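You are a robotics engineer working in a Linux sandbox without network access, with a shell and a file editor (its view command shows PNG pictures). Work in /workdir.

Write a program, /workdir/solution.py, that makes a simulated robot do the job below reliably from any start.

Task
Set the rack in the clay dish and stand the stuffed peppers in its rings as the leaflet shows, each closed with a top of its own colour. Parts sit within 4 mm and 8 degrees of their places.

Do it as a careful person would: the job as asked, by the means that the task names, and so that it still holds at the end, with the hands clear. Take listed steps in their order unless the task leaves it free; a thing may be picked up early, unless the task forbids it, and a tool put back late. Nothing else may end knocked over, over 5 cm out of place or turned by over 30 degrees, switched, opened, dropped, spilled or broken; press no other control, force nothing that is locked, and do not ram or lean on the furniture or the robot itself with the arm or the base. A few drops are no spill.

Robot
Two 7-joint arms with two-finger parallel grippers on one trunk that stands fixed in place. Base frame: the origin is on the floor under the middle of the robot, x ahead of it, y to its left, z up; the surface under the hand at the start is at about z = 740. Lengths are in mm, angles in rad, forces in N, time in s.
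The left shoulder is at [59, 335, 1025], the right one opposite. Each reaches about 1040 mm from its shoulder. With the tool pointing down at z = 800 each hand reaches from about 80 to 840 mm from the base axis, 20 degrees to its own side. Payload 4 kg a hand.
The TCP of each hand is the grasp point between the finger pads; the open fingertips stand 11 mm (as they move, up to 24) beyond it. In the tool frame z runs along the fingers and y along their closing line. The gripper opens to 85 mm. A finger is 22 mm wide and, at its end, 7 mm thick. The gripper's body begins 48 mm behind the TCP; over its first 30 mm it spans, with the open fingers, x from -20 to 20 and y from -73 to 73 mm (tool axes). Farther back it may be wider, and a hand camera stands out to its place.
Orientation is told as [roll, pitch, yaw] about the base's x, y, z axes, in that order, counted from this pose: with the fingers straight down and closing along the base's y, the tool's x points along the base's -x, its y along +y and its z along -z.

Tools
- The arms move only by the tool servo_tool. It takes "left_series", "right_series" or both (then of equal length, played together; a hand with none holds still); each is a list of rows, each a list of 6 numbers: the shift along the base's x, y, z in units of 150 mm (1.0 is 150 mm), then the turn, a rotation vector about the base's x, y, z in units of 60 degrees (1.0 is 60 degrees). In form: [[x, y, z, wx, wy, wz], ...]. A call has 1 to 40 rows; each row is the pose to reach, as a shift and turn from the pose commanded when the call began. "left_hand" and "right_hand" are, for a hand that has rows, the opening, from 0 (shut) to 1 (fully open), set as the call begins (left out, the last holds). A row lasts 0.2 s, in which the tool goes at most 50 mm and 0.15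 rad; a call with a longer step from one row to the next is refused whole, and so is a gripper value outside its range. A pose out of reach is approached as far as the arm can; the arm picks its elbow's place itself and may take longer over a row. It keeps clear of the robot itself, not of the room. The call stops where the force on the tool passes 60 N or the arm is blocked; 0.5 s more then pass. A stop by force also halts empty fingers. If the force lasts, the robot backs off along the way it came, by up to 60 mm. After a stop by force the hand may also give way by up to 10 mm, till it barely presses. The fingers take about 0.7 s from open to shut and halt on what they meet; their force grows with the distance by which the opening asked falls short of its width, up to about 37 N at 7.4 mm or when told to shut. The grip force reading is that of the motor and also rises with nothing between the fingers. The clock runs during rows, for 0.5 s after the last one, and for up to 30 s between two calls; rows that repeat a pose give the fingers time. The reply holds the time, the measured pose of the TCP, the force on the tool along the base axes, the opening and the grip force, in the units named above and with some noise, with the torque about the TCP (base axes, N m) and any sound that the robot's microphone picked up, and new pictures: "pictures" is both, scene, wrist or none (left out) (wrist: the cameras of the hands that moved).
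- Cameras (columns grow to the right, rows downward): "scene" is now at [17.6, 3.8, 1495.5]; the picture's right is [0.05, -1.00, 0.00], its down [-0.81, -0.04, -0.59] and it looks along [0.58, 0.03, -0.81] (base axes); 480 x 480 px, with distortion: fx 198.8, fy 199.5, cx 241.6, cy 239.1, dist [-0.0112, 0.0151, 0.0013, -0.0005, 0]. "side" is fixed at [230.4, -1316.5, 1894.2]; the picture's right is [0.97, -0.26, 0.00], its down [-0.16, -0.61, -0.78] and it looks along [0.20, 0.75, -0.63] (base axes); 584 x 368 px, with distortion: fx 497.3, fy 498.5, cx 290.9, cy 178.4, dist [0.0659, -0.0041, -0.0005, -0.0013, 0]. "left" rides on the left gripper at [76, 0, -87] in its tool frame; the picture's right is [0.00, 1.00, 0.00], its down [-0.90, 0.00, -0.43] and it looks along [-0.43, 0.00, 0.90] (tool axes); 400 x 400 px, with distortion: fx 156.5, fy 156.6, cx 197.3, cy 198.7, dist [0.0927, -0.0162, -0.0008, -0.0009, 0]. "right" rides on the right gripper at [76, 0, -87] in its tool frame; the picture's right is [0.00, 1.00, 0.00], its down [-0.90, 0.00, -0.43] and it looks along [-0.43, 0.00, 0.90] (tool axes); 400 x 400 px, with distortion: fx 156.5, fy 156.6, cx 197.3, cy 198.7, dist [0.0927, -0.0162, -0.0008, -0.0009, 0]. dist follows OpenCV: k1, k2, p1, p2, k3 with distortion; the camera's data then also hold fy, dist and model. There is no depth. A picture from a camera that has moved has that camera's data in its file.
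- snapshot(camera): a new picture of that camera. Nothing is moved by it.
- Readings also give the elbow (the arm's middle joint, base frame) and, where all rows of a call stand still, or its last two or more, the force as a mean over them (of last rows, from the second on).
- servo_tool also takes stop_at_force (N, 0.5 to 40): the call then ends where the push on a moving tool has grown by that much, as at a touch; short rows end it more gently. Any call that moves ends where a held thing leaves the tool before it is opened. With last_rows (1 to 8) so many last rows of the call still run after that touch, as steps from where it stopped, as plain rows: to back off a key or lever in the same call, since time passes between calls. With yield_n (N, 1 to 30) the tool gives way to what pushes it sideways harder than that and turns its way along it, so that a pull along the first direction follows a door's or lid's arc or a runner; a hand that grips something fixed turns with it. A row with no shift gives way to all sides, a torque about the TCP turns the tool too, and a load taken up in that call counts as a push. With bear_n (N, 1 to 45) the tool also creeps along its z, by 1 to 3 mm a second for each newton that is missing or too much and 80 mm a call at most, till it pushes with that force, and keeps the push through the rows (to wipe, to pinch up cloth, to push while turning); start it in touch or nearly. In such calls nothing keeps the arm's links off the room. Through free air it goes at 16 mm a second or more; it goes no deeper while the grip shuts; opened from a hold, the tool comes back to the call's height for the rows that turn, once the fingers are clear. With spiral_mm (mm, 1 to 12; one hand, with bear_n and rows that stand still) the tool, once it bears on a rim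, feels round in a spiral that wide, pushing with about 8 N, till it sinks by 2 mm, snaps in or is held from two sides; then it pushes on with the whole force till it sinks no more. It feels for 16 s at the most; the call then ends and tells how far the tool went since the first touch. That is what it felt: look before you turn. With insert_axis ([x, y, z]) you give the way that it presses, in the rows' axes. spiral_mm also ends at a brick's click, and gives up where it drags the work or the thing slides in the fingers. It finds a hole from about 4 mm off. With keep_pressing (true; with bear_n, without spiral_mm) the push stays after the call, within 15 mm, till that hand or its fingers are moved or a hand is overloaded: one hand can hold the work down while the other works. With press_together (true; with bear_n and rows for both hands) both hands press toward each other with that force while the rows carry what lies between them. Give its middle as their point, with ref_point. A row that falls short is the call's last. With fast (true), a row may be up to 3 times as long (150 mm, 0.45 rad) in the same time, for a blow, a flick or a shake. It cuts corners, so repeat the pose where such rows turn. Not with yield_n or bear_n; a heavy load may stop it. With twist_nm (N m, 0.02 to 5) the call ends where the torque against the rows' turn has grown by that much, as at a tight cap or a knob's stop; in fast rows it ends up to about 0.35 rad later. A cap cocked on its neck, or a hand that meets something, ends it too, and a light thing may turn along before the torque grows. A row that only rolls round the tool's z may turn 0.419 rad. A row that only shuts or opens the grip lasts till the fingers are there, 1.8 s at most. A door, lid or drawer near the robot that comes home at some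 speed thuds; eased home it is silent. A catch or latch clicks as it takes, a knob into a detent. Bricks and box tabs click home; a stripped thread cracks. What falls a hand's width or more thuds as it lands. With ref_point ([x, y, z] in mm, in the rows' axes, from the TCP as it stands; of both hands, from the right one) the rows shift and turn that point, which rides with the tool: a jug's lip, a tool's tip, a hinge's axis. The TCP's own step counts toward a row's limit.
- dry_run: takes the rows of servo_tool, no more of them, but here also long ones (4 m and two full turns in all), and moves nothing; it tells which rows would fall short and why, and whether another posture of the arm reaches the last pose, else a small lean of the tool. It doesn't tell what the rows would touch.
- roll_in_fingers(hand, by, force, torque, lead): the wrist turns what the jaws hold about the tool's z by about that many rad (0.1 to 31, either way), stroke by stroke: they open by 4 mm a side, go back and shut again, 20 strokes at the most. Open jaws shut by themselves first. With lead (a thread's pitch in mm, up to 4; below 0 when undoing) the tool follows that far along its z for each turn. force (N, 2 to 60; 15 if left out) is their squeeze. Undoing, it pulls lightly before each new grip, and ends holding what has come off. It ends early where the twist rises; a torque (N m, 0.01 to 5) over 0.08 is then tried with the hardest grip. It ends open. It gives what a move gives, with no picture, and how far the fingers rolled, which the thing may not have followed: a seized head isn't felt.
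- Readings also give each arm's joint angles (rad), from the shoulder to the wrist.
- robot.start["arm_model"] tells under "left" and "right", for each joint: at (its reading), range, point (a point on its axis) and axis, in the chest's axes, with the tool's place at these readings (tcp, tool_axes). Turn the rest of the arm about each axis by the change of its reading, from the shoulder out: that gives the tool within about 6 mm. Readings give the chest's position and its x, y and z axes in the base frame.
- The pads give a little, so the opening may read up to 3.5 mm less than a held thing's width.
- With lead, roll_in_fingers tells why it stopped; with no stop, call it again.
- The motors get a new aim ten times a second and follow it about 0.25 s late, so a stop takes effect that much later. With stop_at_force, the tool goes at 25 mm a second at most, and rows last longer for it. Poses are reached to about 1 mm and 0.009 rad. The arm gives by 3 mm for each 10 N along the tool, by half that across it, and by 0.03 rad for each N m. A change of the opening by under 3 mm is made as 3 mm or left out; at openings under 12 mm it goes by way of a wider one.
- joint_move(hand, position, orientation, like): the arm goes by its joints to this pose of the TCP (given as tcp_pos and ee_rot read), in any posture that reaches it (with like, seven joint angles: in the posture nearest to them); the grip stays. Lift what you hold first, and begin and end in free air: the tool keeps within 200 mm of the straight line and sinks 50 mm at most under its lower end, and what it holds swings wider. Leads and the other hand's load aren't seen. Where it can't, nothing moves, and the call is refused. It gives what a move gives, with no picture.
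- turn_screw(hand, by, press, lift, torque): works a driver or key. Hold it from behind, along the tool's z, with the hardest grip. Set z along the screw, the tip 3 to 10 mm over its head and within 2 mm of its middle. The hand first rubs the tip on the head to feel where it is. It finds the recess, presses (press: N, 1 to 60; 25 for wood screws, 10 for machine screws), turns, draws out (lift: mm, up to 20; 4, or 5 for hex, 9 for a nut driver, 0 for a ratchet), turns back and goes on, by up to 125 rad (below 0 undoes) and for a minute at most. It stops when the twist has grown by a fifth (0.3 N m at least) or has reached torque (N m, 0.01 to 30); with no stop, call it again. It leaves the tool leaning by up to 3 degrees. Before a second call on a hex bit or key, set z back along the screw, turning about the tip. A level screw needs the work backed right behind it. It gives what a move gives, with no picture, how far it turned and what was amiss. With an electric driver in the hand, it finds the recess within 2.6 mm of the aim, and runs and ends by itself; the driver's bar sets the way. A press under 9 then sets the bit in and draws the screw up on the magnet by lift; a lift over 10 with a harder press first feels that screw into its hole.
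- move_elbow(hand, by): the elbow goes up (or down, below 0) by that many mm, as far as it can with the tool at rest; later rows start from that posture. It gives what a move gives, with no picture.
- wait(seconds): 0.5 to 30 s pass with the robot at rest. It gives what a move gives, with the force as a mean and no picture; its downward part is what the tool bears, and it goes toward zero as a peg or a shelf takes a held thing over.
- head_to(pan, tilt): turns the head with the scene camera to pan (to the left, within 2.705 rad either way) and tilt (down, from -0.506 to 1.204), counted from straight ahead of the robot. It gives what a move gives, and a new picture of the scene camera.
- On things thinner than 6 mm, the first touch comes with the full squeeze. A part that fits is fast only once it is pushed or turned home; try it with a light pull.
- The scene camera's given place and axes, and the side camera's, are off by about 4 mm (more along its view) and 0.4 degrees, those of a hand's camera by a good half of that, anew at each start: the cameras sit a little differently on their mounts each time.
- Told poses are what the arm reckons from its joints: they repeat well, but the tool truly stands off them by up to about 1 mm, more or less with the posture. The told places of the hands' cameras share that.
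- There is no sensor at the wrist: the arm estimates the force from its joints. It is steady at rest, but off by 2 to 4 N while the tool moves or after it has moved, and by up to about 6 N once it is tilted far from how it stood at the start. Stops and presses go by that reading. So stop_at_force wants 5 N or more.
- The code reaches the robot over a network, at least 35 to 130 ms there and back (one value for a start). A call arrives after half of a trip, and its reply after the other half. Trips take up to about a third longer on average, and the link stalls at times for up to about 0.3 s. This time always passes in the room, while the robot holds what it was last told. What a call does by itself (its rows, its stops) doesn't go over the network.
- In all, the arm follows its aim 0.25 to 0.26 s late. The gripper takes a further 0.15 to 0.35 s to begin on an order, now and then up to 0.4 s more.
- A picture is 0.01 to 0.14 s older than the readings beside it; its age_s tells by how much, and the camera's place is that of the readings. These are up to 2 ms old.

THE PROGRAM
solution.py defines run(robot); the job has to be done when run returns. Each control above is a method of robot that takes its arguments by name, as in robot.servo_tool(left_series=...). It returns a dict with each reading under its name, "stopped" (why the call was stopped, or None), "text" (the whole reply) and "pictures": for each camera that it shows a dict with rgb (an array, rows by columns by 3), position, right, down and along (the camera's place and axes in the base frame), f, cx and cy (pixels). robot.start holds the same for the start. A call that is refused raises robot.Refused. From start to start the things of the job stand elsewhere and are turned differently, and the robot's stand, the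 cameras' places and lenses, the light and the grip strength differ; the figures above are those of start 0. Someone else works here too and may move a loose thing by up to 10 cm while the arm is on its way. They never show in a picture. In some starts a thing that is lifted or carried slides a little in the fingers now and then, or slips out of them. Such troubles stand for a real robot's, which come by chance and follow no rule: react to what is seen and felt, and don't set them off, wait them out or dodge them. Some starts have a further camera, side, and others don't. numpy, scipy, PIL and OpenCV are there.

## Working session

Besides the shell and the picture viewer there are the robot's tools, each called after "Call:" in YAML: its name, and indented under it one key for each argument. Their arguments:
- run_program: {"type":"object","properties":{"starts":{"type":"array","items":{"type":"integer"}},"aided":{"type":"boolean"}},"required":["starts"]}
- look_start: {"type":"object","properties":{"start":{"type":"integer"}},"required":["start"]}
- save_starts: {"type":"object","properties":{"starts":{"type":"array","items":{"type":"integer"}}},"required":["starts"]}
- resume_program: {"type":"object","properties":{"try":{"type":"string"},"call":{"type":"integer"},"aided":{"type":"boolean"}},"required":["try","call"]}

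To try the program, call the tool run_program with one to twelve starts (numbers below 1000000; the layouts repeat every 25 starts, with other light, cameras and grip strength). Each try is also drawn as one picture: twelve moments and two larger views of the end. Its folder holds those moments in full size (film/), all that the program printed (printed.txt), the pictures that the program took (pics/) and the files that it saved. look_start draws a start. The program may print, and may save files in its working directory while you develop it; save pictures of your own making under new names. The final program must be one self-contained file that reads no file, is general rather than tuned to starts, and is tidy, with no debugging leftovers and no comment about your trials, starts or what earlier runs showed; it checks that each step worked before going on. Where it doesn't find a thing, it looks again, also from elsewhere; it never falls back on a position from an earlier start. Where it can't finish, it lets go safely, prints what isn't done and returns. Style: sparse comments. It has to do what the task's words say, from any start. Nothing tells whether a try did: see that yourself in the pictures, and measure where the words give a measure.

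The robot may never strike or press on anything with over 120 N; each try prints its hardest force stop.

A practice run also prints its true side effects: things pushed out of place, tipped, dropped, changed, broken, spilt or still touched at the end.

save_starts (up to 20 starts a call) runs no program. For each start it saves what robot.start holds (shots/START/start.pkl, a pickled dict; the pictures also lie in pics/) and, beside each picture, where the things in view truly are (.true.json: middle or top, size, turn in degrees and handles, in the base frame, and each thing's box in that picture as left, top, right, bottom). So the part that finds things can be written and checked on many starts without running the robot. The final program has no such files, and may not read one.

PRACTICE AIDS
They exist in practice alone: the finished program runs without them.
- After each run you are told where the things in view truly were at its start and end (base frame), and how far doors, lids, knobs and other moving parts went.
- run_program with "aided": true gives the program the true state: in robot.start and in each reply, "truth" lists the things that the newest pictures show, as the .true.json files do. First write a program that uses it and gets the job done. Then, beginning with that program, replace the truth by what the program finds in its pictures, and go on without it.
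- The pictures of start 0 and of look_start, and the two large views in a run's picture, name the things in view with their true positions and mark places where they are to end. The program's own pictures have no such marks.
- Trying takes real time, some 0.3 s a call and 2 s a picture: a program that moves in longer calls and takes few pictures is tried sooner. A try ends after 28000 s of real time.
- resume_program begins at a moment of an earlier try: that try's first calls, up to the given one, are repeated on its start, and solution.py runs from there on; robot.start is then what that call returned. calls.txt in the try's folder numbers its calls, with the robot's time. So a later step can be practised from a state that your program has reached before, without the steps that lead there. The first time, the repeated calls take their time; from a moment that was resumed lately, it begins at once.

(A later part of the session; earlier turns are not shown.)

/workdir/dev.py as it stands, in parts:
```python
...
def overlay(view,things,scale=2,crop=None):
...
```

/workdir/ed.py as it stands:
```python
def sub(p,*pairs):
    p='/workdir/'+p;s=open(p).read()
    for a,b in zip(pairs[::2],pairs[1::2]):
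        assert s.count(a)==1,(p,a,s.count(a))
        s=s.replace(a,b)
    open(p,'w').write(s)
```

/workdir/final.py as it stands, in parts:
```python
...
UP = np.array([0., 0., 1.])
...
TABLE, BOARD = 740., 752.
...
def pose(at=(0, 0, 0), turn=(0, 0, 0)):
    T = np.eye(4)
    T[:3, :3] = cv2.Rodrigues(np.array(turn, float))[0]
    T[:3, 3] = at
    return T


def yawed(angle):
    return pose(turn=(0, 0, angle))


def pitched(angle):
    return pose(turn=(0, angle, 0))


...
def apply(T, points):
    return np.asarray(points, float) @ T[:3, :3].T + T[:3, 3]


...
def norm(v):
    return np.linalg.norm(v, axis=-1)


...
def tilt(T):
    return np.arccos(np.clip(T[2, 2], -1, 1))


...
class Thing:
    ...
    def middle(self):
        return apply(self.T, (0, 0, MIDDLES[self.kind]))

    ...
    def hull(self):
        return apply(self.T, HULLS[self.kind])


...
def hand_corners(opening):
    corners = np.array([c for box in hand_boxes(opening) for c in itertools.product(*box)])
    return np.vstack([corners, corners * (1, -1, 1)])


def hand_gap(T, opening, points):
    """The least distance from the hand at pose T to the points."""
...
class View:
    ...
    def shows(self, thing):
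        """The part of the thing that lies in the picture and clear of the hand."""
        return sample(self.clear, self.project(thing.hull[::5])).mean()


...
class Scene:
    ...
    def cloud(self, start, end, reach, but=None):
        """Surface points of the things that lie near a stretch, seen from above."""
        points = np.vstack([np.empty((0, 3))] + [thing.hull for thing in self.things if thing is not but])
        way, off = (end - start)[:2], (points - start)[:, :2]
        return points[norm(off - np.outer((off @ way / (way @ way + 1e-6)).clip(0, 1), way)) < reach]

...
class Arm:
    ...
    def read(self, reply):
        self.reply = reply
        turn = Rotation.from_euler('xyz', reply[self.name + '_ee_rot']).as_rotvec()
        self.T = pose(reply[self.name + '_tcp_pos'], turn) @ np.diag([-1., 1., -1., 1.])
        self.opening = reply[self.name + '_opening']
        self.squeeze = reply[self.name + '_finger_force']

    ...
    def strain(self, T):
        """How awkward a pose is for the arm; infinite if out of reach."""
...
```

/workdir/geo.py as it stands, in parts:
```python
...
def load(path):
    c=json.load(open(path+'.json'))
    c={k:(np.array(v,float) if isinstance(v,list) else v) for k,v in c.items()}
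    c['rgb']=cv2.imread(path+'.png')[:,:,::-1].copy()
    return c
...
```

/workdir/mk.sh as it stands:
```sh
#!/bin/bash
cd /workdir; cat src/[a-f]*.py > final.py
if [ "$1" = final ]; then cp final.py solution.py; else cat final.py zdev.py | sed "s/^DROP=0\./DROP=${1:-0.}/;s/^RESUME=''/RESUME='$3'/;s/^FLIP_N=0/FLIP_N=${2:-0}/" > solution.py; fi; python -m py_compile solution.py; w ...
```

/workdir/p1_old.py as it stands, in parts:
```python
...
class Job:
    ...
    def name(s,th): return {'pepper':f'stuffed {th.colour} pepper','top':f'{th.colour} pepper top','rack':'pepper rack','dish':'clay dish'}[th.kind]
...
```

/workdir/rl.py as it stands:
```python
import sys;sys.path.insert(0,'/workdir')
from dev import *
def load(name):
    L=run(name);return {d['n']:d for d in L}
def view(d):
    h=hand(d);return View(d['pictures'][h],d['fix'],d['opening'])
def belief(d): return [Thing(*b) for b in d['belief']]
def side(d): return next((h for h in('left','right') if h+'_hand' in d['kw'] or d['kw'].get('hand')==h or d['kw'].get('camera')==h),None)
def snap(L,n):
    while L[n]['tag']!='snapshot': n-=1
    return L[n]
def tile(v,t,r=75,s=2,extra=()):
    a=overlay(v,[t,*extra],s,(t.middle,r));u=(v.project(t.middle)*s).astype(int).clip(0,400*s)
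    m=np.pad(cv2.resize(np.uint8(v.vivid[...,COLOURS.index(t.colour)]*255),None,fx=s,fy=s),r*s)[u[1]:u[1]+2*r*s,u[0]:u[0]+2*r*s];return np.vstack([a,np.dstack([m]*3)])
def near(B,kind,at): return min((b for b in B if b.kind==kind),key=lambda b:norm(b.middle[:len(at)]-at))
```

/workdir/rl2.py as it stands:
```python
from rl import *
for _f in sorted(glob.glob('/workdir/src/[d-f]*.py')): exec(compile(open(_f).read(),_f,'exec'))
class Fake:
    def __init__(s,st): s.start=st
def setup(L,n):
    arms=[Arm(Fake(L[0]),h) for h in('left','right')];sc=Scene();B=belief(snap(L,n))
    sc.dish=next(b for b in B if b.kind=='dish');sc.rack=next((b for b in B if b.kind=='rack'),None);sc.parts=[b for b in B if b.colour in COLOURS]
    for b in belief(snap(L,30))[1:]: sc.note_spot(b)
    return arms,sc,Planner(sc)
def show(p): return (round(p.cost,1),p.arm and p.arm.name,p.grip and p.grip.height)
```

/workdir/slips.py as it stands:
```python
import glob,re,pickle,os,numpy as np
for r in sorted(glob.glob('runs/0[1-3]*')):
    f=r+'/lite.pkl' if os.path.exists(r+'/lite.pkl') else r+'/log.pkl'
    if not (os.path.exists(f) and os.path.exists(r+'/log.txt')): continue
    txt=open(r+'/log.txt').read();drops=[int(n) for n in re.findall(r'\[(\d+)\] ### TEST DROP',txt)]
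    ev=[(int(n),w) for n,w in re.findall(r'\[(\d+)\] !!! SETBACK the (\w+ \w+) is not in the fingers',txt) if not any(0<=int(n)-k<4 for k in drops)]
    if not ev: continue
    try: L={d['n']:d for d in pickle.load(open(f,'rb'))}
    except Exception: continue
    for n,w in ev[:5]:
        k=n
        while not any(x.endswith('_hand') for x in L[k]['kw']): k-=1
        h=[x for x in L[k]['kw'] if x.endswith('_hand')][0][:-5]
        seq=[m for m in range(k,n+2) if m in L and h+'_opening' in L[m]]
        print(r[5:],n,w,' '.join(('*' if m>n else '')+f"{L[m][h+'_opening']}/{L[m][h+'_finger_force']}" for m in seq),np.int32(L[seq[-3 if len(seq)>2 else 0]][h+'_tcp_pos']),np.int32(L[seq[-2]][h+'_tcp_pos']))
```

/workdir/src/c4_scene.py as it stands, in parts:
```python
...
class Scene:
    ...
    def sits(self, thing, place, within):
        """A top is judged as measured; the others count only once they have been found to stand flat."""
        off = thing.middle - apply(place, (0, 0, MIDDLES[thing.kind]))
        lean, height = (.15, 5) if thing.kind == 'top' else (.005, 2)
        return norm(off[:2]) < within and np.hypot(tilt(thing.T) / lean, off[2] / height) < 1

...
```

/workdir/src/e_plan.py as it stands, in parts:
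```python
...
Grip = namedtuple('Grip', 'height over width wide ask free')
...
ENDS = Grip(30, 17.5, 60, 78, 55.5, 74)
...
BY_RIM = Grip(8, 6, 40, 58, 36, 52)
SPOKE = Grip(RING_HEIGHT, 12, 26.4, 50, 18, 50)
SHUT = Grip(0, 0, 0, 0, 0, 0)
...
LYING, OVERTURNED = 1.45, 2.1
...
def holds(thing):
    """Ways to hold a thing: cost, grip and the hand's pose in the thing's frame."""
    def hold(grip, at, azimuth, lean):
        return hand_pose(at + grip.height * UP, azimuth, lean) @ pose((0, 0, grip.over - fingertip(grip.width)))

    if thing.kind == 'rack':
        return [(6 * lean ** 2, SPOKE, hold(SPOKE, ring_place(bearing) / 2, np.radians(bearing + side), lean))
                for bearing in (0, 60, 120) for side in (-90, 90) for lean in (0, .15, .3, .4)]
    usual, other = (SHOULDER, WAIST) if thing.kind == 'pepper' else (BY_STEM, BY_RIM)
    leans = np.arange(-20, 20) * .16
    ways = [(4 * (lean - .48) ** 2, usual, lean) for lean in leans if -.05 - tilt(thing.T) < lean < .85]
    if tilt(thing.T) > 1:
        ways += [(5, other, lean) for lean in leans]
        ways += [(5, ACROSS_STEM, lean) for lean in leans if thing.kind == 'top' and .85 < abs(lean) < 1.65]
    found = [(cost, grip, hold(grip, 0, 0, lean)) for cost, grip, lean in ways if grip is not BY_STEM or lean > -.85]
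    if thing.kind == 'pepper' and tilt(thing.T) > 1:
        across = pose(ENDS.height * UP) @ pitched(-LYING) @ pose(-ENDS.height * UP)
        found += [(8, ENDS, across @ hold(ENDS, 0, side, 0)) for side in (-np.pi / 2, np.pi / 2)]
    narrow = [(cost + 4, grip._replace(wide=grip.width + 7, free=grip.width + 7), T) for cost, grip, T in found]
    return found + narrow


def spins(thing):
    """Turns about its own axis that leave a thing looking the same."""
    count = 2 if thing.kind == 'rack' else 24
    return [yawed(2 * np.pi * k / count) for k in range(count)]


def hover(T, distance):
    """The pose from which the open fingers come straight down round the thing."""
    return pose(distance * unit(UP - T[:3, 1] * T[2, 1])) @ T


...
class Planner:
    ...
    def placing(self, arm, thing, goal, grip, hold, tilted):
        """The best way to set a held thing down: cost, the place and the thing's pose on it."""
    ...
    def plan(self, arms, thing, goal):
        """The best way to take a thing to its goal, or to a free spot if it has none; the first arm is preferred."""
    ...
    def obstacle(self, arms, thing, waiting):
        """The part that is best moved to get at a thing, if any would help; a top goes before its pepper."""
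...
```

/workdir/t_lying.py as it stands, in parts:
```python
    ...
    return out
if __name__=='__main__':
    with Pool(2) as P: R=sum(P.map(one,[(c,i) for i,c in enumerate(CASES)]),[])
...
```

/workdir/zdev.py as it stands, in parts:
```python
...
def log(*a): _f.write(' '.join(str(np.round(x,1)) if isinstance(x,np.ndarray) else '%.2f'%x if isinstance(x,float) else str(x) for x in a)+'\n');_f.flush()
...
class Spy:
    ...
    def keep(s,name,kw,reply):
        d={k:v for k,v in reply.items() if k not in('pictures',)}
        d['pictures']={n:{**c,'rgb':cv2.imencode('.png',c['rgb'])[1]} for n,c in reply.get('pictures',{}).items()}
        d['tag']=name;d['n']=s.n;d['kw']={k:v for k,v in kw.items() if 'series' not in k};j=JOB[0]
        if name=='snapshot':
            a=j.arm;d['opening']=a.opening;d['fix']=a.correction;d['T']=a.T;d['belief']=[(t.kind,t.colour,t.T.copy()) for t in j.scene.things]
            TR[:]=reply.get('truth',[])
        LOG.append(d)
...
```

Call:
run_program:
  starts: [227,228,229,230,231,233]
  aided: true

```text
start 227: the program ran to its end; ended at 2159 s after 1393 calls; force stops 0; side effects: none; picture: runs/033_start227/film.png
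truly, at the start (base frame, mm): clay dish middle [650.0, 75.0, 772.0], turned -90.0 degrees; pepper rack middle [733.0, 363.0, 790.0], turned -90.0 degrees; stuffed yellow pepper middle [643.0, -210.0, 782.0], turned -90.0 degrees; yellow pepper top middle [557.0, 266.0, 769.0], turned 81.0 degrees; stuffed red pepper middle [654.0, -96.0, 782.0], turned -94.0 degrees; red pepper top middle [597.0, -380.0, 757.0], turned 96.0 degrees; stuffed red pepper middle [769.0, -332.0, 782.0], turned -1.0 degrees; red pepper top middle [502.0, 348.0, 762.0], turned 68.0 degrees; stuffed green pepper middle [725.0, -125.0, 782.0], turned 21.0 degrees; green pepper top middle [502.0, -278.0, 760.0], turned -46.0 degrees; stuffed green pepper middle [685.0, -329.0, 782.0], turned -170.0 degrees; green pepper top middle [475.0, -188.0, 757.0], turned -21.0 degrees; stuffed green pepper middle [705.0, -239.0, 782.0], turned 1.0 degrees; green pepper top middle [505.0, 471.0, 763.0], turned 87.0 degrees; stuffed green pepper middle [831.0, -217.0, 782.0], turned -16.0 degrees; green pepper top middle [792.0, -80.0, 769.0], turned -7.0 degrees
truly, at the end (base frame, mm): clay dish middle [650.0, 75.0, 772.0], turned -90.0 degrees; pepper rack middle [651.0, 76.0, 797.0], turned -88.0 degrees; stuffed yellow pepper middle [650.0, 75.0, 789.0], turned -102.0 degrees; yellow pepper top middle [649.0, 74.0, 830.0], turned 5.0 degrees; stuffed red pepper middle [648.0, 144.0, 789.0], turned 129.0 degrees; red pepper top middle [650.0, 7.0, 830.0], turned 146.0 degrees; stuffed red pepper middle [651.0, 8.0, 789.0], turned 98.0 degrees; red pepper top middle [649.0, 143.0, 830.0], turned -166.0 degrees; stuffed green pepper middle [590.0, 109.0, 789.0], turned 14.0 degrees; green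 pepper top middle [711.0, 42.0, 830.0], turned 125.0 degrees; stuffed green pepper middle [708.0, 110.0, 789.0], turned -76.0 degrees; green pepper top middle [591.0, 41.0, 830.0], turned 71.0 degrees; stuffed green pepper middle [591.0, 41.0, 789.0], turned 27.0 degrees; green pepper top middle [709.0, 110.0, 830.0], turned -161.0 degrees; stuffed green pepper middle [710.0, 43.0, 789.0], turned -43.0 degrees; green pepper top middle [591.0, 109.0, 830.0], turned 54.0 degrees
Looking again: the wire rack has moved.
Looking again: the red top is not in the fingers.
Looking again: the red top is not in the fingers.
Looking again: the green top is not in the fingers.
Looking again: the green top is not where it was.
Looking again: the green top is not where it was.

start 228: the program ran to its end; ended at 1709 s after 1066 calls; force stops 0; side effects: none; picture: runs/033_start228/film.png
truly, at the start (base frame, mm): clay dish middle [650.0, 75.0, 772.0], turned -90.0 degrees; pepper rack middle [733.0, 363.0, 790.0], turned -90.0 degrees; stuffed yellow pepper middle [645.0, -109.0, 782.0], turned 75.0 degrees; yellow pepper top middle [506.0, 452.0, 763.0], turned -26.0 degrees; stuffed red pepper middle [838.0, -305.0, 782.0], turned -97.0 degrees; red pepper top middle [539.0, -311.0, 769.0], turned 169.0 degrees; stuffed red pepper middle [725.0, -295.0, 782.0], turned -16.0 degrees; red pepper top middle [487.0, 257.0, 757.0], turned -33.0 degrees; stuffed green pepper middle [725.0, -125.0, 782.0], turned 21.0 degrees; green pepper top middle [630.0, -390.0, 757.0], turned 12.0 degrees; stuffed green pepper middle [643.0, -295.0, 782.0], turned 58.0 degrees; green pepper top middle [475.0, 56.0, 757.0], turned 90.0 degrees; stuffed green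 pepper middle [725.0, -210.0, 782.0], turned 95.0 degrees; green pepper top middle [535.0, 356.0, 769.0], turned 142.0 degrees; stuffed green pepper middle [809.0, -168.0, 782.0], turned -144.0 degrees; green pepper top middle [816.0, -93.0, 769.0], turned 107.0 degrees
truly, at the end (base frame, mm): clay dish middle [650.0, 75.0, 772.0], turned -90.0 degrees; pepper rack middle [651.0, 75.0, 797.0], turned -90.0 degrees; stuffed yellow pepper middle [651.0, 76.0, 789.0], turned 98.0 degrees; yellow pepper top middle [651.0, 76.0, 830.0], turned 96.0 degrees; stuffed red pepper middle [651.0, 7.0, 789.0], turned -16.0 degrees; red pepper top middle [652.0, 6.0, 830.0], turned -82.0 degrees; stuffed red pepper middle [650.0, 143.0, 789.0], turned 39.0 degrees; red pepper top middle [651.0, 143.0, 830.0], turned -42.0 degrees; stuffed green pepper middle [593.0, 109.0, 789.0], turned 21.0 degrees; green pepper top middle [713.0, 109.0, 830.0], turned 111.0 degrees; stuffed green pepper middle [711.0, 109.0, 789.0], turned 55.0 degrees; green pepper top middle [591.0, 110.0, 830.0], turned 150.0 degrees; stuffed green pepper middle [593.0, 42.0, 789.0], turned 105.0 degrees; green pepper top middle [710.0, 42.0, 830.0], turned 31.0 degrees; stuffed green pepper middle [711.0, 42.0, 789.0], turned -149.0 degrees; green pepper top middle [591.0, 42.0, 830.0], turned -179.0 degrees
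Looking again: the wire rack has moved.
Looking again: the yellow top is not in the fingers.
Looking again: the yellow top is not in the fingers.
Looking again: the red top is not in the fingers.

start 229: the program ran to its end; ended at 2104 s after 1182 calls; force stops 0; side effects: none; picture: runs/033_start229/film.png
truly, at the start (base frame, mm): clay dish middle [651.0, 60.0, 772.0], turned -174.0 degrees; pepper rack middle [733.0, 313.0, 790.0], turned -90.0 degrees; stuffed yellow pepper middle [643.0, -260.0, 782.0], turned -90.0 degrees; yellow pepper top middle [471.0, 164.0, 757.0], turned 2.0 degrees; stuffed red pepper middle [643.0, -175.0, 782.0], turned -53.0 degrees; red pepper top middle [498.0, -392.0, 760.0], turned 69.0 degrees; stuffed red pepper middle [685.0, -358.0, 782.0], turned -143.0 degrees; red pepper top middle [553.0, 366.0, 769.0], turned -27.0 degrees; stuffed green pepper middle [725.0, -175.0, 782.0], turned 21.0 degrees; green pepper top middle [531.0, -182.0, 769.0], turned 96.0 degrees; stuffed green pepper middle [807.0, -381.0, 782.0], turned -126.0 degrees; green pepper top middle [468.0, -311.0, 757.0], turned -147.0 degrees; stuffed green pepper middle [725.0, -260.0, 782.0], turned 95.0 degrees; green pepper top middle [475.0, 261.0, 757.0], turned -51.0 degrees; stuffed green pepper middle [827.0, -291.0, 782.0], turned 168.0 degrees; green pepper top middle [807.0, -175.0, 769.0], turned -132.0 degrees
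truly, at the end (base frame, mm): clay dish middle [651.0, 60.0, 772.0], turned -174.0 degrees; pepper rack middle [651.0, 62.0, 797.0], turned -174.0 degrees; stuffed yellow pepper middle [651.0, 63.0, 789.0], turned -107.0 degrees; yellow pepper top middle [652.0, 61.0, 830.0], turned 84.0 degrees; stuffed red pepper middle [720.0, 70.0, 789.0], turned -128.0 degrees; red pepper top middle [572.0, 1.0, 772.0], turned -106.0 degrees; stuffed red pepper middle [584.0, 54.0, 789.0], turned -136.0 degrees; red pepper top middle [720.0, 69.0, 830.0], turned -139.0 degrees; stuffed green pepper middle [678.0, 123.0, 789.0], turned 2.0 degrees; green pepper top middle [611.0, 116.0, 830.0], turned 90.0 degrees; stuffed green pepper middle [624.0, -2.0, 789.0], turned -38.0 degrees; green pepper top middle [623.0, 0.0, 830.0], turned -16.0 degrees; stuffed green pepper middle [611.0, 115.0, 789.0], turned 149.0 degrees; green pepper top middle [679.0, 123.0, 830.0], turned -154.0 degrees; stuffed green pepper middle [692.0, 5.0, 789.0], turned 11.0 degrees; green pepper top middle [583.0, -24.0, 783.0], turned -71.0 degrees
Looking again: the green pepper is not in the fingers.
Looking again: the red top is not in the fingers.
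Looking again: the red top is not in the fingers.
Looking again: the red top could not be gripped where it lay.
Looking again: the red top could not be gripped where it lay.
Looking again: the red top could not be gripped where it lay.
Looking again: the green top is not in the fingers.
Looking again: the green top could not be gripped where it lay.
Looking again: the green top could not be gripped where it lay.
Looking again: the green top could not be gripped where it lay.
Looking again: the green top could not be gripped where it lay.
Looking again: the green top could not be gripped where it lay.
Looking again: the green top could not be gripped where it lay.
Looking again: the red top could not be gripped where it lay.
Looking again: the red top could not be gripped where it lay.
Looking again: the red top could not be gripped where it lay.
Not done: close the red pepper in ring 3.
Not done: close the green pepper in ring 7.

start 230: the program ran to its end; ended at 1810 s after 1141 calls; force stops 0; side effects: none; picture: runs/033_start230/film.png
truly, at the start (base frame, mm): clay dish middle [705.0, 60.0, 772.0], turned -177.0 degrees; pepper rack middle [783.0, 313.0, 790.0], turned -90.0 degrees; stuffed yellow pepper middle [693.0, -260.0, 782.0], turned -90.0 degrees; yellow pepper top middle [611.0, 401.0, 769.0], turned 111.0 degrees; stuffed red pepper middle [691.0, -157.0, 782.0], turned 36.0 degrees; red pepper top middle [537.0, -195.0, 757.0], turned -135.0 degrees; stuffed red pepper middle [775.0, -345.0, 782.0], turned -16.0 degrees; red pepper top middle [539.0, 408.0, 757.0], turned -23.0 degrees; stuffed green pepper middle [775.0, -259.0, 782.0], turned 125.0 degrees; green pepper top middle [573.0, -299.0, 769.0], turned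 -80.0 degrees; stuffed green pepper middle [855.0, -373.0, 782.0], turned -12.0 degrees; green pepper top middle [552.0, -401.0, 757.0], turned 8.0 degrees; stuffed green pepper middle [699.0, -431.0, 762.0], turned -166.0 degrees; green pepper top middle [551.0, 268.0, 762.0], turned 7.0 degrees; stuffed green pepper middle [857.0, -260.0, 782.0], turned 132.0 degrees; green pepper top middle [849.0, -189.0, 769.0], turned -3.0 degrees
truly, at the end (base frame, mm): clay dish middle [705.0, 60.0, 772.0], turned -177.0 degrees; pepper rack middle [704.0, 61.0, 797.0], turned -177.0 degrees; stuffed yellow pepper middle [705.0, 61.0, 789.0], turned -157.0 degrees; yellow pepper top middle [705.0, 61.0, 830.0], turned 10.0 degrees; stuffed red pepper middle [772.0, 64.0, 789.0], turned 6.0 degrees; red pepper top middle [772.0, 62.0, 830.0], turned -103.0 degrees; stuffed red pepper middle [637.0, 57.0, 789.0], turned -33.0 degrees; red pepper top middle [637.0, 56.0, 830.0], turned 8.0 degrees; stuffed green pepper middle [735.0, 121.0, 789.0], turned 99.0 degrees; green pepper top middle [667.0, 118.0, 830.0], turned 37.0 degrees; stuffed green pepper middle [672.0, 0.0, 789.0], turned 32.0 degrees; green pepper top middle [673.0, 0.0, 830.0], turned -33.0 degrees; stuffed green pepper middle [741.0, 4.0, 789.0], turned 63.0 degrees; green pepper top middle [735.0, 121.0, 830.0], turned 157.0 degrees; stuffed green pepper middle [668.0, 118.0, 789.0], turned -172.0 degrees; green pepper top middle [607.0, 128.0, 772.0], turned 153.0 degrees
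Looking again: the yellow top is not in the fingers.
Looking again: the yellow top is not in the fingers.
Looking again: the green top is not in the fingers.
Looking again: the green top could not be gripped where it lay.
Looking again: the green top could not be gripped where it lay.
Looking again: the green top could not be gripped where it lay.
Looking again: the green top could not be gripped where it lay.
Looking again: the green top could not be gripped where it lay.
Looking again: the green top could not be gripped where it lay.
Not done: close the green pepper in ring 7.

start 231: the program ran to its end; ended at 866 s after 574 calls; force stops 0; side effects: none; picture: runs/033_start231/film.png
truly, at the start (base frame, mm): clay dish middle [650.0, 175.0, 772.0], turned -90.0 degrees; pepper rack middle [733.0, 463.0, 790.0], turned -90.0 degrees; stuffed yellow pepper middle [643.0, -110.0, 782.0], turned -90.0 degrees; yellow pepper top middle [489.0, 259.0, 757.0], turned 78.0 degrees; stuffed red pepper middle [643.0, -25.0, 782.0], turned -53.0 degrees; red pepper top middle [611.0, -269.0, 757.0], turned 166.0 degrees; stuffed red pepper middle [767.0, -219.0, 782.0], turned -98.0 degrees; red pepper top middle [526.0, 545.0, 769.0], turned 80.0 degrees; stuffed green pepper middle [725.0, -25.0, 782.0], turned 21.0 degrees; green pepper top middle [502.0, -144.0, 760.0], turned -55.0 degrees; stuffed green pepper middle [685.0, -202.0, 782.0], turned 100.0 degrees; green pepper top middle [525.0, -230.0, 769.0], turned 93.0 degrees; stuffed green pepper middle [725.0, -110.0, 782.0], turned 95.0 degrees; green pepper top middle [483.0, 397.0, 757.0], turned 169.0 degrees; stuffed green pepper middle [832.0, -129.0, 782.0], turned 142.0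 degrees; green pepper top middle [807.0, -25.0, 769.0], turned -132.0 degrees
truly, at the end (base frame, mm): clay dish middle [650.0, 175.0, 772.0], turned -90.0 degrees; pepper rack middle [650.0, 175.0, 797.0], turned -90.0 degrees; stuffed yellow pepper middle [650.0, 174.0, 789.0], turned -107.0 degrees; yellow pepper top middle [648.0, 176.0, 830.0], turned 75.0 degrees; stuffed red pepper middle [649.0, 244.0, 789.0], turned 66.0 degrees; red pepper top middle [650.0, 107.0, 830.0], turned 122.0 degrees; stuffed red pepper middle [649.0, 107.0, 789.0], turned -16.0 degrees; red pepper top middle [650.0, 243.0, 830.0], turned 92.0 degrees; stuffed green pepper middle [591.0, 209.0, 789.0], turned -23.0 degrees; green pepper top middle [710.0, 142.0, 830.0], turned 9.0 degrees; stuffed green pepper middle [709.0, 210.0, 789.0], turned 176.0 degrees; green pepper top middle [708.0, 209.0, 830.0], turned 128.0 degrees; stuffed green pepper middle [590.0, 141.0, 789.0], turned 112.0 degrees; green pepper top middle [591.0, 209.0, 830.0], turned 144.0 degrees; stuffed green pepper middle [710.0, 142.0, 789.0], turned 136.0 degrees; green pepper top middle [590.0, 139.0, 833.0], turned 167.0 degrees
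Looking again: the green top is not in the fingers.
Looking again: the green top is not in the fingers.

start 233: the program ran to its end; ended at 2122 s after 1231 calls; force stops 0; side effects: none; picture: runs/033_start233/film.png
truly, at the start (base frame, mm): clay dish middle [653.0, 139.0, 772.0], turned 1.0 degrees; pepper rack middle [733.0, 463.0, 790.0], turned -90.0 degrees; stuffed yellow pepper middle [643.0, -110.0, 782.0], turned -90.0 degrees; yellow pepper top middle [577.0, 337.0, 769.0], turned 69.0 degrees; stuffed red pepper middle [643.0, -25.0, 782.0], turned -53.0 degrees; red pepper top middle [501.0, -198.0, 760.0], turned 148.0 degrees; stuffed red pepper middle [715.0, -237.0, 782.0], turned 89.0 degrees; red pepper top middle [498.0, 382.0, 757.0], turned -97.0 degrees; stuffed green pepper middle [832.0, -129.0, 782.0], turned 162.0 degrees; green pepper top middle [465.0, 110.0, 757.0], turned 78.0 degrees; stuffed green pepper middle [643.0, -195.0, 782.0], turned 58.0 degrees; green pepper top middle [501.0, -76.0, 762.0], turned 118.0 degrees; stuffed green pepper middle [731.0, -146.0, 782.0], turned -80.0 degrees; green pepper top middle [507.0, 520.0, 763.0], turned 5.0 degrees; stuffed green pepper middle [809.0, -19.0, 782.0], turned -3.0 degrees; green pepper top middle [816.0, -238.0, 769.0], turned 67.0 degrees
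truly, at the end (base frame, mm): clay dish middle [653.0, 139.0, 772.0], turned 1.0 degrees; pepper rack middle [652.0, 138.0, 797.0], turned -178.0 degrees; stuffed yellow pepper middle [651.0, 139.0, 789.0], turned -54.0 degrees; yellow pepper top middle [652.0, 140.0, 830.0], turned -40.0 degrees; stuffed red pepper middle [722.0, 140.0, 789.0], turned -25.0 degrees; red pepper top middle [584.0, 137.0, 830.0], turned -63.0 degrees; stuffed red pepper middle [584.0, 136.0, 789.0], turned 36.0 degrees; red pepper top middle [721.0, 138.0, 830.0], turned -27.0 degrees; stuffed green pepper middle [688.0, 80.0, 789.0], turned -150.0 degrees; green pepper top middle [685.0, 200.0, 830.0], turned 94.0 degrees; stuffed green pepper middle [621.0, 77.0, 789.0], turned 170.0 degrees; green pepper top middle [617.0, 196.0, 830.0], turned -124.0 degrees; stuffed green pepper middle [616.0, 196.0, 789.0], turned -32.0 degrees; green pepper top middle [686.0, 80.0, 830.0], turned -139.0 degrees; stuffed green pepper middle [685.0, 198.0, 789.0], turned -47.0 degrees; green pepper top middle [621.0, 77.0, 830.0], turned 2.0 degrees
Looking again: the red top is not in the fingers.
Looking again: the green top is not in the fingers.
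Looking again: the green top is not in the fingers.
Looking again: the green pepper does not go down into its place.
```

```bash
cd /workdir; python ev.py 033; grep -n "TEST DROP" runs/033_start231/log.txt; grep "green top at \[ *59[01]\. *1[34].\. " runs/033_start231/log.txt | cut -c1-150; for r in 227 228 233 229 230; do echo $r; grep "plan [0-9]" runs/033_start$r/log.txt | awk '{print $5}' | sort | uniq -c | tr '\n' ' '; echo; done
```

```text
033_start231 rack [0.  0.  6.5] max p-dish 1.4 p-rack 1.4 t-p 2.8 t-dish 2.2 tilt 8.0 z 830.0-833.0 end real 759.38 ['396', '462']
033_start228 rack [1.  0.  6.5] max p-dish 2.5 p-rack 1.7 t-p 2.2 t-dish 3.8 tilt 0.0 z 830.0-830.0 end real 1561.42 ['28', '440', '734', '843']
033_start230 rack [-1.   1.   6.5] max p-dish 2.2 p-rack 1.4 t-p 68.1 t-dish 69.3 tilt 0.0 z 830.0-830.0 end real 1668.57 ['294', '436', '841', '868', '896', '924', '1054', '1083', '1110']
033_start233 rack [-1.  -1.   6.5] max p-dish 2.5 p-rack 1.7 t-p 2.2 t-dish 2.5 tilt 0.0 z 830.0-830.0 end real 2002.55 ['320', '503', '546', '678']
033_start227 rack [1.  1.  6.5] max p-dish 2.3 p-rack 2.5 t-p 1.4 t-dish 2.1 tilt 0.0 z 830.0-830.0 end real 2000.26 ['28', '311', '427', '614', '1020', '1082']
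033_start229 rack [0.  2.  6.5] max p-dish 3.0 p-rack 2.3 t-p 69.2 t-dish 68.4 tilt 120.0 z 772.0-830.0 end real 2045.99 ['224', '372', '425', '505', '548', '575', '602', '731', '758', '785', '812', '943', '970', '996', '1022', '1063', '1102']
mean [-0.01  0.34 -0.04 -0.07  0.   -0.18 -0.01  0.16] sd [1.12 1.06 0.97 0.91 1.01 1.01 1.12 1.08]
227:[394] ### TEST DROP green top [582.5 169.1 907.7]
246:[460] ### TEST DROP green top [652.3 157.5 912.4]
[438] signs 3 0.85 green top at [590. 140. 833.] tilt 7 err [-0.4  1.4  0. ] true tilt 8
[564] track 0.84 4 0.68 0.94 green top at [590. 140. 833.] tilt 9 err [ 0.   0.8 -0.4] true tilt 8
227
      2 24.00      61 28       2 31       7 35      25 47 
228
      2 24.00       9 28       6 31      30 47      11 8 
233
      1 24.00      28 28      35 31       1 35      34 47       1 8 
229
      1 24.00      17 28       2 35      34 47 
230
      1 24.00      34 28      14 31      36 47 
```

```bash
cd /workdir && cat > crops.py <<'E'
from rl2 import *
import re
def crops(name,c,lo,hi,count,r=60,s=3):
    L=load(name);c=np.array(c,float)
    S=[d for n,d in L.items() if d['tag']=='snapshot' and lo<=n<=hi];out=[]
    V=[(view(d),d) for d in S];V=[(v,d) for v,d in V if v.shows(Thing('top','red',pose(c)))>.9]
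    V=sorted(V,key=lambda a:norm((a[0].eye-c)*(2,2,1)))
    for v,d in V[:count]:
        im=overlay(v,[],s,(c,r));cv2.putText(im,f"{name[-3:]} {d['n']}",(5,20),0,.7,(255,255,255),2);out.append(im)
    return out
if __name__=='__main__':
    ims=crops('033_start229',(572,1,772),450,700,2)+crops('033_start229',(583,-24,783),1100,1200,2)+crops('033_start230',(607,128,772),900,1141,2)+crops('033_start231',(590,139,833),540,574,2)
    cv2.imwrite('pics/a.png',np.vstack([np.hstack(ims[k:k+4]) for k in (0,4)]))
E
python crops.py
```

```text
(no output)
```

View /workdir/pics/a.png

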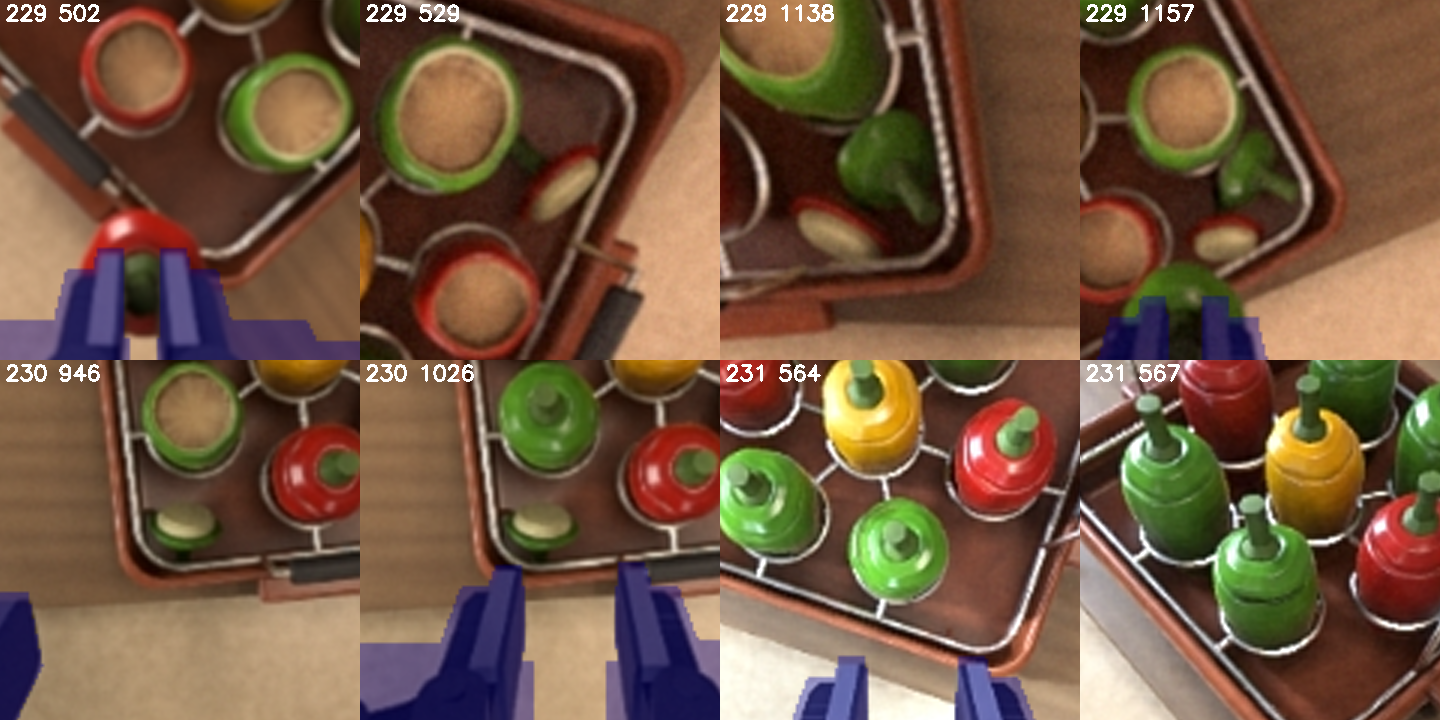

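```bash
cd /workdir && python - <<'E'
from ed import sub
sub('src/e_plan.py',
'''SPOKE = Grip(''','''BY_FACES = Grip(7.4, -9.5, 14.8, 32, 12, 28)
SPOKE = Grip(''',
'''    if thing.kind == 'pepper' and tilt(thing.T) > 1:
        across = pose(ENDS.height * UP) @ pitched(-LYING) @ pose(-ENDS.height * UP)
        found += [(8, ENDS, across @ hold(ENDS, 0, side, 0)) for side in (-np.pi / 2, np.pi / 2)]
''','''    for side in (-np.pi / 2, np.pi / 2) if tilt(thing.T) > 1 else ():
        if thing.kind == 'pepper':
            across = pose(ENDS.height * UP) @ pitched(-LYING) @ pose(-ENDS.height * UP)
            found.append((8, ENDS, across @ hold(ENDS, 0, side, 0)))
        else:
            found.append((12, BY_FACES, hold(BY_FACES, 0, 0, np.pi / 2) @ yawed(side)))
''')
E
cat > t_indish.py <<'E'
from rl2 import *
def trial(name,n,at,why=False):
    L=load(name);arms,sc,P=setup(L,n);th=near(sc.parts,'top',np.array(at,float));seq=[]
    for k in range(8):
        p=P.plan(arms,th,None)
        if p.cost<np.inf: break
        o=P.obstacle(arms,th,())
        if not o: break
        seq.append(str(o));sc.parts=[q for q in sc.parts if q is not o]
    print(name,n,th,th.middle.round(),th.T[:3,2].round(2),seq,show(p),p.arm and np.arccos(-p.hold[2,2]).round(2),p.arm and np.degrees(tilt(P.placing(p.arm,th,None,p.grip,p.hold,tilt(th.T))[2])).round())
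    if p.cost==np.inf:
        sc.parts=[th];cloud=sc.cloud(th.middle,th.middle,200,th);g=max(th.hull[:,2].min(),TABLE);R=[]
        for c,grip,hold in holds(th):
            for sp in spins(th):
                T=th.T@sp@hold;lean=np.arccos(-T[2,2])
                if lean>1.05: continue
                st=min(a.strain(T) for a in arms);gap=min(hand_gap(hover(T,h),grip.wide,cloud) for h in(0,18,40))
                R.append((grip.height,grip.wide,round(np.arccos(-hold[2,2])*np.sign(hold[0,2]),2),round(lean,2),round(gap,1),round(st,1),round(apply(T,hand_corners(grip.width))[:,2].min()-g,1)))
        for r in sorted(R,key=lambda r:-r[4])[:5]: print('  ',*r)
if __name__=='__main__':
  for a in [('032_start226',705,(628,168,794)),('033_start229',548,(572,1,772)),('033_start229',758,(583,-24,783)),('033_start229',1022,(572,1,772)),('033_start230',868,(607,128,772))]: trial(*a)
E
OMP_NUM_THREADS=1 python t_indish.py
```

```text
032_start226 705 green top [630. 162. 796.] [-0.49  0.85 -0.17] ['yellow top', 'yellow pepper'] (np.float64(29.7), 'left', 7.4) 1.57 40.0
033_start229 548 red top [569.   0. 774.] [ 0.77 -0.34 -0.54] [] (inf, None, None) None None
   8 58 -1.76 0.52 0.4 inf 0.9
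   8 58 1.76 0.52 0.4 0.9 0.9
   8 58 3.08 0.95 0.0 6.0 3.8
   8 58 3.08 0.95 0.0 7.6 -1.2
   8 58 3.08 0.96 0.0 9.4 -5.1
033_start229 758 green top [590. -20. 782.] [-0.74 -0.55  0.39] [] (inf, None, None) None None
   7.4 32 1.57 0.54 4.1 inf 17.8
   7.4 32 1.57 0.54 4.1 inf 17.8
   7.4 32 1.57 0.41 3.5 inf 20.7
   7.4 32 1.57 0.41 3.5 inf 20.7
   7.4 21.8 1.57 0.41 2.2 inf 20.7
033_start229 1022 red top [570.   0. 776.] [ 0.78 -0.33 -0.53] [] (inf, None, None) None None
   7.4 21.8 1.57 0.56 1.5 1.3 18.5
   7.4 21.8 1.57 0.56 1.5 2.8 18.5
   7.4 21.8 1.57 0.64 0.2 0.2 15.9
   7.4 21.8 1.57 0.64 0.2 1.6 15.9
   8 58 3.08 0.96 0.0 5.7 2.2
033_start230 868 green top [612. 128. 775.] [-0.85  0.14 -0.52] [] (inf, None, None) None None
   8 58 3.08 0.97 0.0 inf 5.1
   8 58 3.08 0.97 0.0 inf -0.3
   8 58 3.08 0.98 0.0 inf -4.7
   8 58 3.08 0.99 0.0 inf -10.6
   8 58 3.08 1.0 0.0 inf -15.8
```

```bash
cd /workdir && cat > cocked.py <<'E'
import glob,re,numpy as np
R=[]
for f in sorted(glob.glob('runs/02[5-9]*/log.txt')+glob.glob('runs/03*/log.txt')):
    for m in re.finditer(r'track (0\.\d+) (\d+) \S+ \S+ \w+ top at \[\s*(\S+)\s+(\S+)\s+(\S+)\s*\] tilt (\d+) err \[\s*(\S+)\s+(\S+)\s+(\S+)\s*\] true tilt (\S+)',open(f).read()):
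        v=list(map(float,m.groups()));z=v[4]-v[8]
        if v[1]>1 and 828<z<838 and np.hypot(v[6],v[7])<8: R.append([v[1],v[5],v[8]+round(z)-830.5,v[9],round(z)])
R=np.array(R);ok=(R[:,3]==0)&(R[:,4]<=831);S=R[ok]
print(len(S),'tilt hist',np.bincount(S[:,1].astype(int)),'dz pct',np.percentile(S[:,2],[0,1,50,99,100]))
for lean,h in((.15,5),(.12,5),(.11,5),(.1,5),(.12,4)):
    sc=np.hypot(np.radians(R[:,1])/lean,R[:,2]/h);print(lean,h,'false alarms',(sc[ok]>=1).sum(),'missed',(sc[~ok]<1).sum(),'of',(~ok).sum())
print(R[~ok][R[~ok][:,3]<13])
E
python cocked.py
```

```text
668 tilt hist [ 29 223 228 108  48  24   4   1   0   1   0   0   0   0   0   1   0   0
   0   0   0   0   1] dz pct [-2.9   -2.133  0.3    3.033  4.3  ]
0.15 5 false alarms 3 missed 0 of 19
0.12 5 false alarms 4 missed 0 of 19
0.11 5 false alarms 6 missed 0 of 19
0.1 5 false alarms 9 missed 0 of 19
0.12 4 false alarms 7 missed 0 of 19
[[  3.   10.    3.2  11.  833. ]
 [  2.   11.    3.2  11.  833. ]
 [  3.   11.    3.1  11.  833. ]
 [  2.    3.    6.7   0.  836. ]
 [  3.    4.    6.7   0.  836. ]
 [  4.    9.    2.1   8.  833. ]
 [  2.    7.    3.    8.  834. ]]
```

```bash
cd /workdir && python - <<'E'
from ed import sub
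sub('src/c4_scene.py','''(.15, 5) if thing.kind == 'top' else''','''(.12, 5) if thing.kind == 'top' else''')
E
./mk.sh 0. 0 032_start226:700
```

```text
1729 solution.py
```

Call:
resume_program:
  try: "032_start226"
  call: 700
  aided: true

```text
start 226: the program ran to its end; ended at 2163 s after 621 calls; force stops 0; side effects: none; picture: runs/034_start226/film.png
truly, at the start (base frame, mm): clay dish middle [650.0, 125.0, 772.0], turned -90.0 degrees; pepper rack middle [733.0, 413.0, 790.0], turned -90.0 degrees; stuffed yellow pepper middle [643.0, -160.0, 782.0], turned -90.0 degrees; yellow pepper top middle [497.0, 425.0, 757.0], turned -2.0 degrees; stuffed red pepper middle [643.0, -75.0, 782.0], turned -53.0 degrees; red pepper top middle [479.0, -216.0, 757.0], turned 120.0 degrees; stuffed red pepper middle [743.0, -242.0, 782.0], turned -117.0 degrees; red pepper top middle [577.0, 371.0, 769.0], turned 153.0 degrees; stuffed green pepper middle [725.0, -75.0, 782.0], turned 21.0 degrees; green pepper top middle [468.0, -132.0, 757.0], turned 59.0 degrees; stuffed green pepper middle [643.0, -245.0, 782.0], turned 58.0 degrees; green pepper top middle [537.0, -141.0, 769.0], turned -105.0 degrees; stuffed green pepper middle [746.0, -155.0, 782.0], turned -122.0 degrees; green pepper top middle [506.0, 513.0, 763.0], turned -26.0 degrees; stuffed green pepper middle [835.0, -191.0, 782.0], turned 124.0 degrees; green pepper top middle [807.0, -75.0, 769.0], turned -132.0 degrees
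truly, at the end (base frame, mm): clay dish middle [650.0, 125.0, 772.0], turned -90.0 degrees; pepper rack middle [650.0, 125.0, 797.0], turned -89.0 degrees; stuffed yellow pepper middle [650.0, 126.0, 789.0], turned -100.0 degrees; yellow pepper top middle [650.0, 126.0, 830.0], turned -27.0 degrees; stuffed red pepper middle [650.0, 194.0, 789.0], turned -47.0 degrees; red pepper top middle [651.0, 58.0, 830.0], turned 46.0 degrees; stuffed red pepper middle [651.0, 58.0, 789.0], turned -41.0 degrees; red pepper top middle [650.0, 194.0, 830.0], turned -122.0 degrees; stuffed green pepper middle [590.0, 157.0, 789.0], turned -87.0 degrees; green pepper top middle [591.0, 159.0, 830.0], turned -106.0 degrees; stuffed green pepper middle [709.0, 160.0, 789.0], turned 91.0 degrees; green pepper top middle [709.0, 93.0, 830.0], turned -152.0 degrees; stuffed green pepper middle [592.0, 92.0, 789.0], turned -102.0 degrees; green pepper top middle [709.0, 162.0, 830.0], turned -69.0 degrees; stuffed green pepper middle [710.0, 92.0, 789.0], turned 131.0 degrees; green pepper top middle [592.0, 92.0, 830.0], turned 122.0 degrees
Looking again: the green top is not in the fingers.
Looking again: the green top is not in the fingers.
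```

```bash
cd /workdir && grep -n "===\|SETBACK" runs/034_start226/log.txt | cut -c1-80 | head -24;  awk '/plan [0-9.]+ (left|right) (7.40|8|31) /{l=$0} /feel_to/{if(l){print l; print; l=""}}' runs/034_start226/log.txt | cut -c1-120
```

```text
5:[22] === green top goal t 1128.30
37:[26] === red top aside t 1132.90
51:[57] === green top aside t 1208.90
79:[62] === yellow top aside t 1213.10
93:[93] === green top aside t 1285.10
118:[98] === green top aside t 1289.30
132:[128] === green top aside t 1363.30
154:[133] === green top aside t 1368.70
168:[165] === green top aside t 1444.10
187:[170] === red pepper aside t 1450.50
202:[198] === green top aside t 1516.40
218:[204] === green pepper aside t 1523.50
233:[234] === green top aside t 1589.00
247:[267] === red pepper goal t 1640.80
263:[292] === green pepper goal t 1679.60
279:[317] === yellow top goal t 1719.20
295:[350] === red top goal t 1762.00
311:[386] === green top goal t 1808.80
322:[403] !!! SETBACK the green top is not in the fingers
328:[425] === green top goal t 1862.00
344:[460] === green top goal t 1924.10
360:[495] === green top goal t 1970.10
376:[532] === green top goal t 2024.60
387:[552] !!! SETBACK the green top is not in the fingers
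[26] plan 12.80 left 8 1.44 False
[38] feel_to [-0.2  1.1  0.3] None [-0.7, 0.3, 0.6] 36.40 0.00
[62] plan 12.61 left 8 1.44 False
[73] feel_to [-0.4 -1.1 -0.3] None [-2.0, 0.5, 0.4] 36.00 0.00
[98] plan 13.35 left 8 1.44 False
[109] feel_to [-0.2 -0.2 -0.2] None [-1.1, -0.5, 0.9] 36.00 0.00
[133] plan 13.59 left 8 1.44 False
[145] feel_to [ 0.4  0.1 -0.5] None [-0.5, 0.4, 0.8] 36.40 0.00
[170] plan 15.44 left 8 1.44 False
[180] feel_to [ 0.3 -0.5 -0.5] None [-0.7, 0.6, 0.5] 66.40 0.00
[204] plan 15.33 left 8 1.44 False
[215] feel_to [ 0.1  0.5 -0.6] None [0.7, 0.9, 1.4] 66.00 0.10
[242] plan 15.32 left 8 1.44 False
[247] feel_to [-0.3  0.5 -0.6] None [-0.9, -0.2, 1.4] 58.40 0.00
```

```bash
cd /workdir && python slips.py | grep "03[34]_"; python ev.py 034; ./mk.sh 0. 3; sed -i 's/(12, BY_FACES/(-10, BY_FACES/' solution.py
```

```text
033_start229 224 green pepper 46.7/8.2 46.7/8.2 46.7/8.1 43.2/0.1 *43.2/0.1 [ 824 -291  907] [ 760 -226  907]
034_start226 403 green top 9.2/22.1 7.2/0.0 *7.2/0.0 [ 638 -155  796] [ 638 -154  872]
034_start226 552 green top 9.2/13.0 9.2/12.5 9.2/12.4 6.4/0.0 *6.4/0.1 [498 515 913] [606 382 913]
034_start226 rack [0.  0.  6.5] max p-dish 2.3 p-rack 2.3 t-p 2.2 t-dish 2.8 tilt 0.0 z 830.0-830.0 end real 1741.63 ['403', '552']
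mean [0.29 0.57 0.29 0.57 0.   0.71 0.29 1.29] sd [0.67 1.16 0.46 1.03 0.53 0.88 0.55 0.92]
1729 solution.py
```

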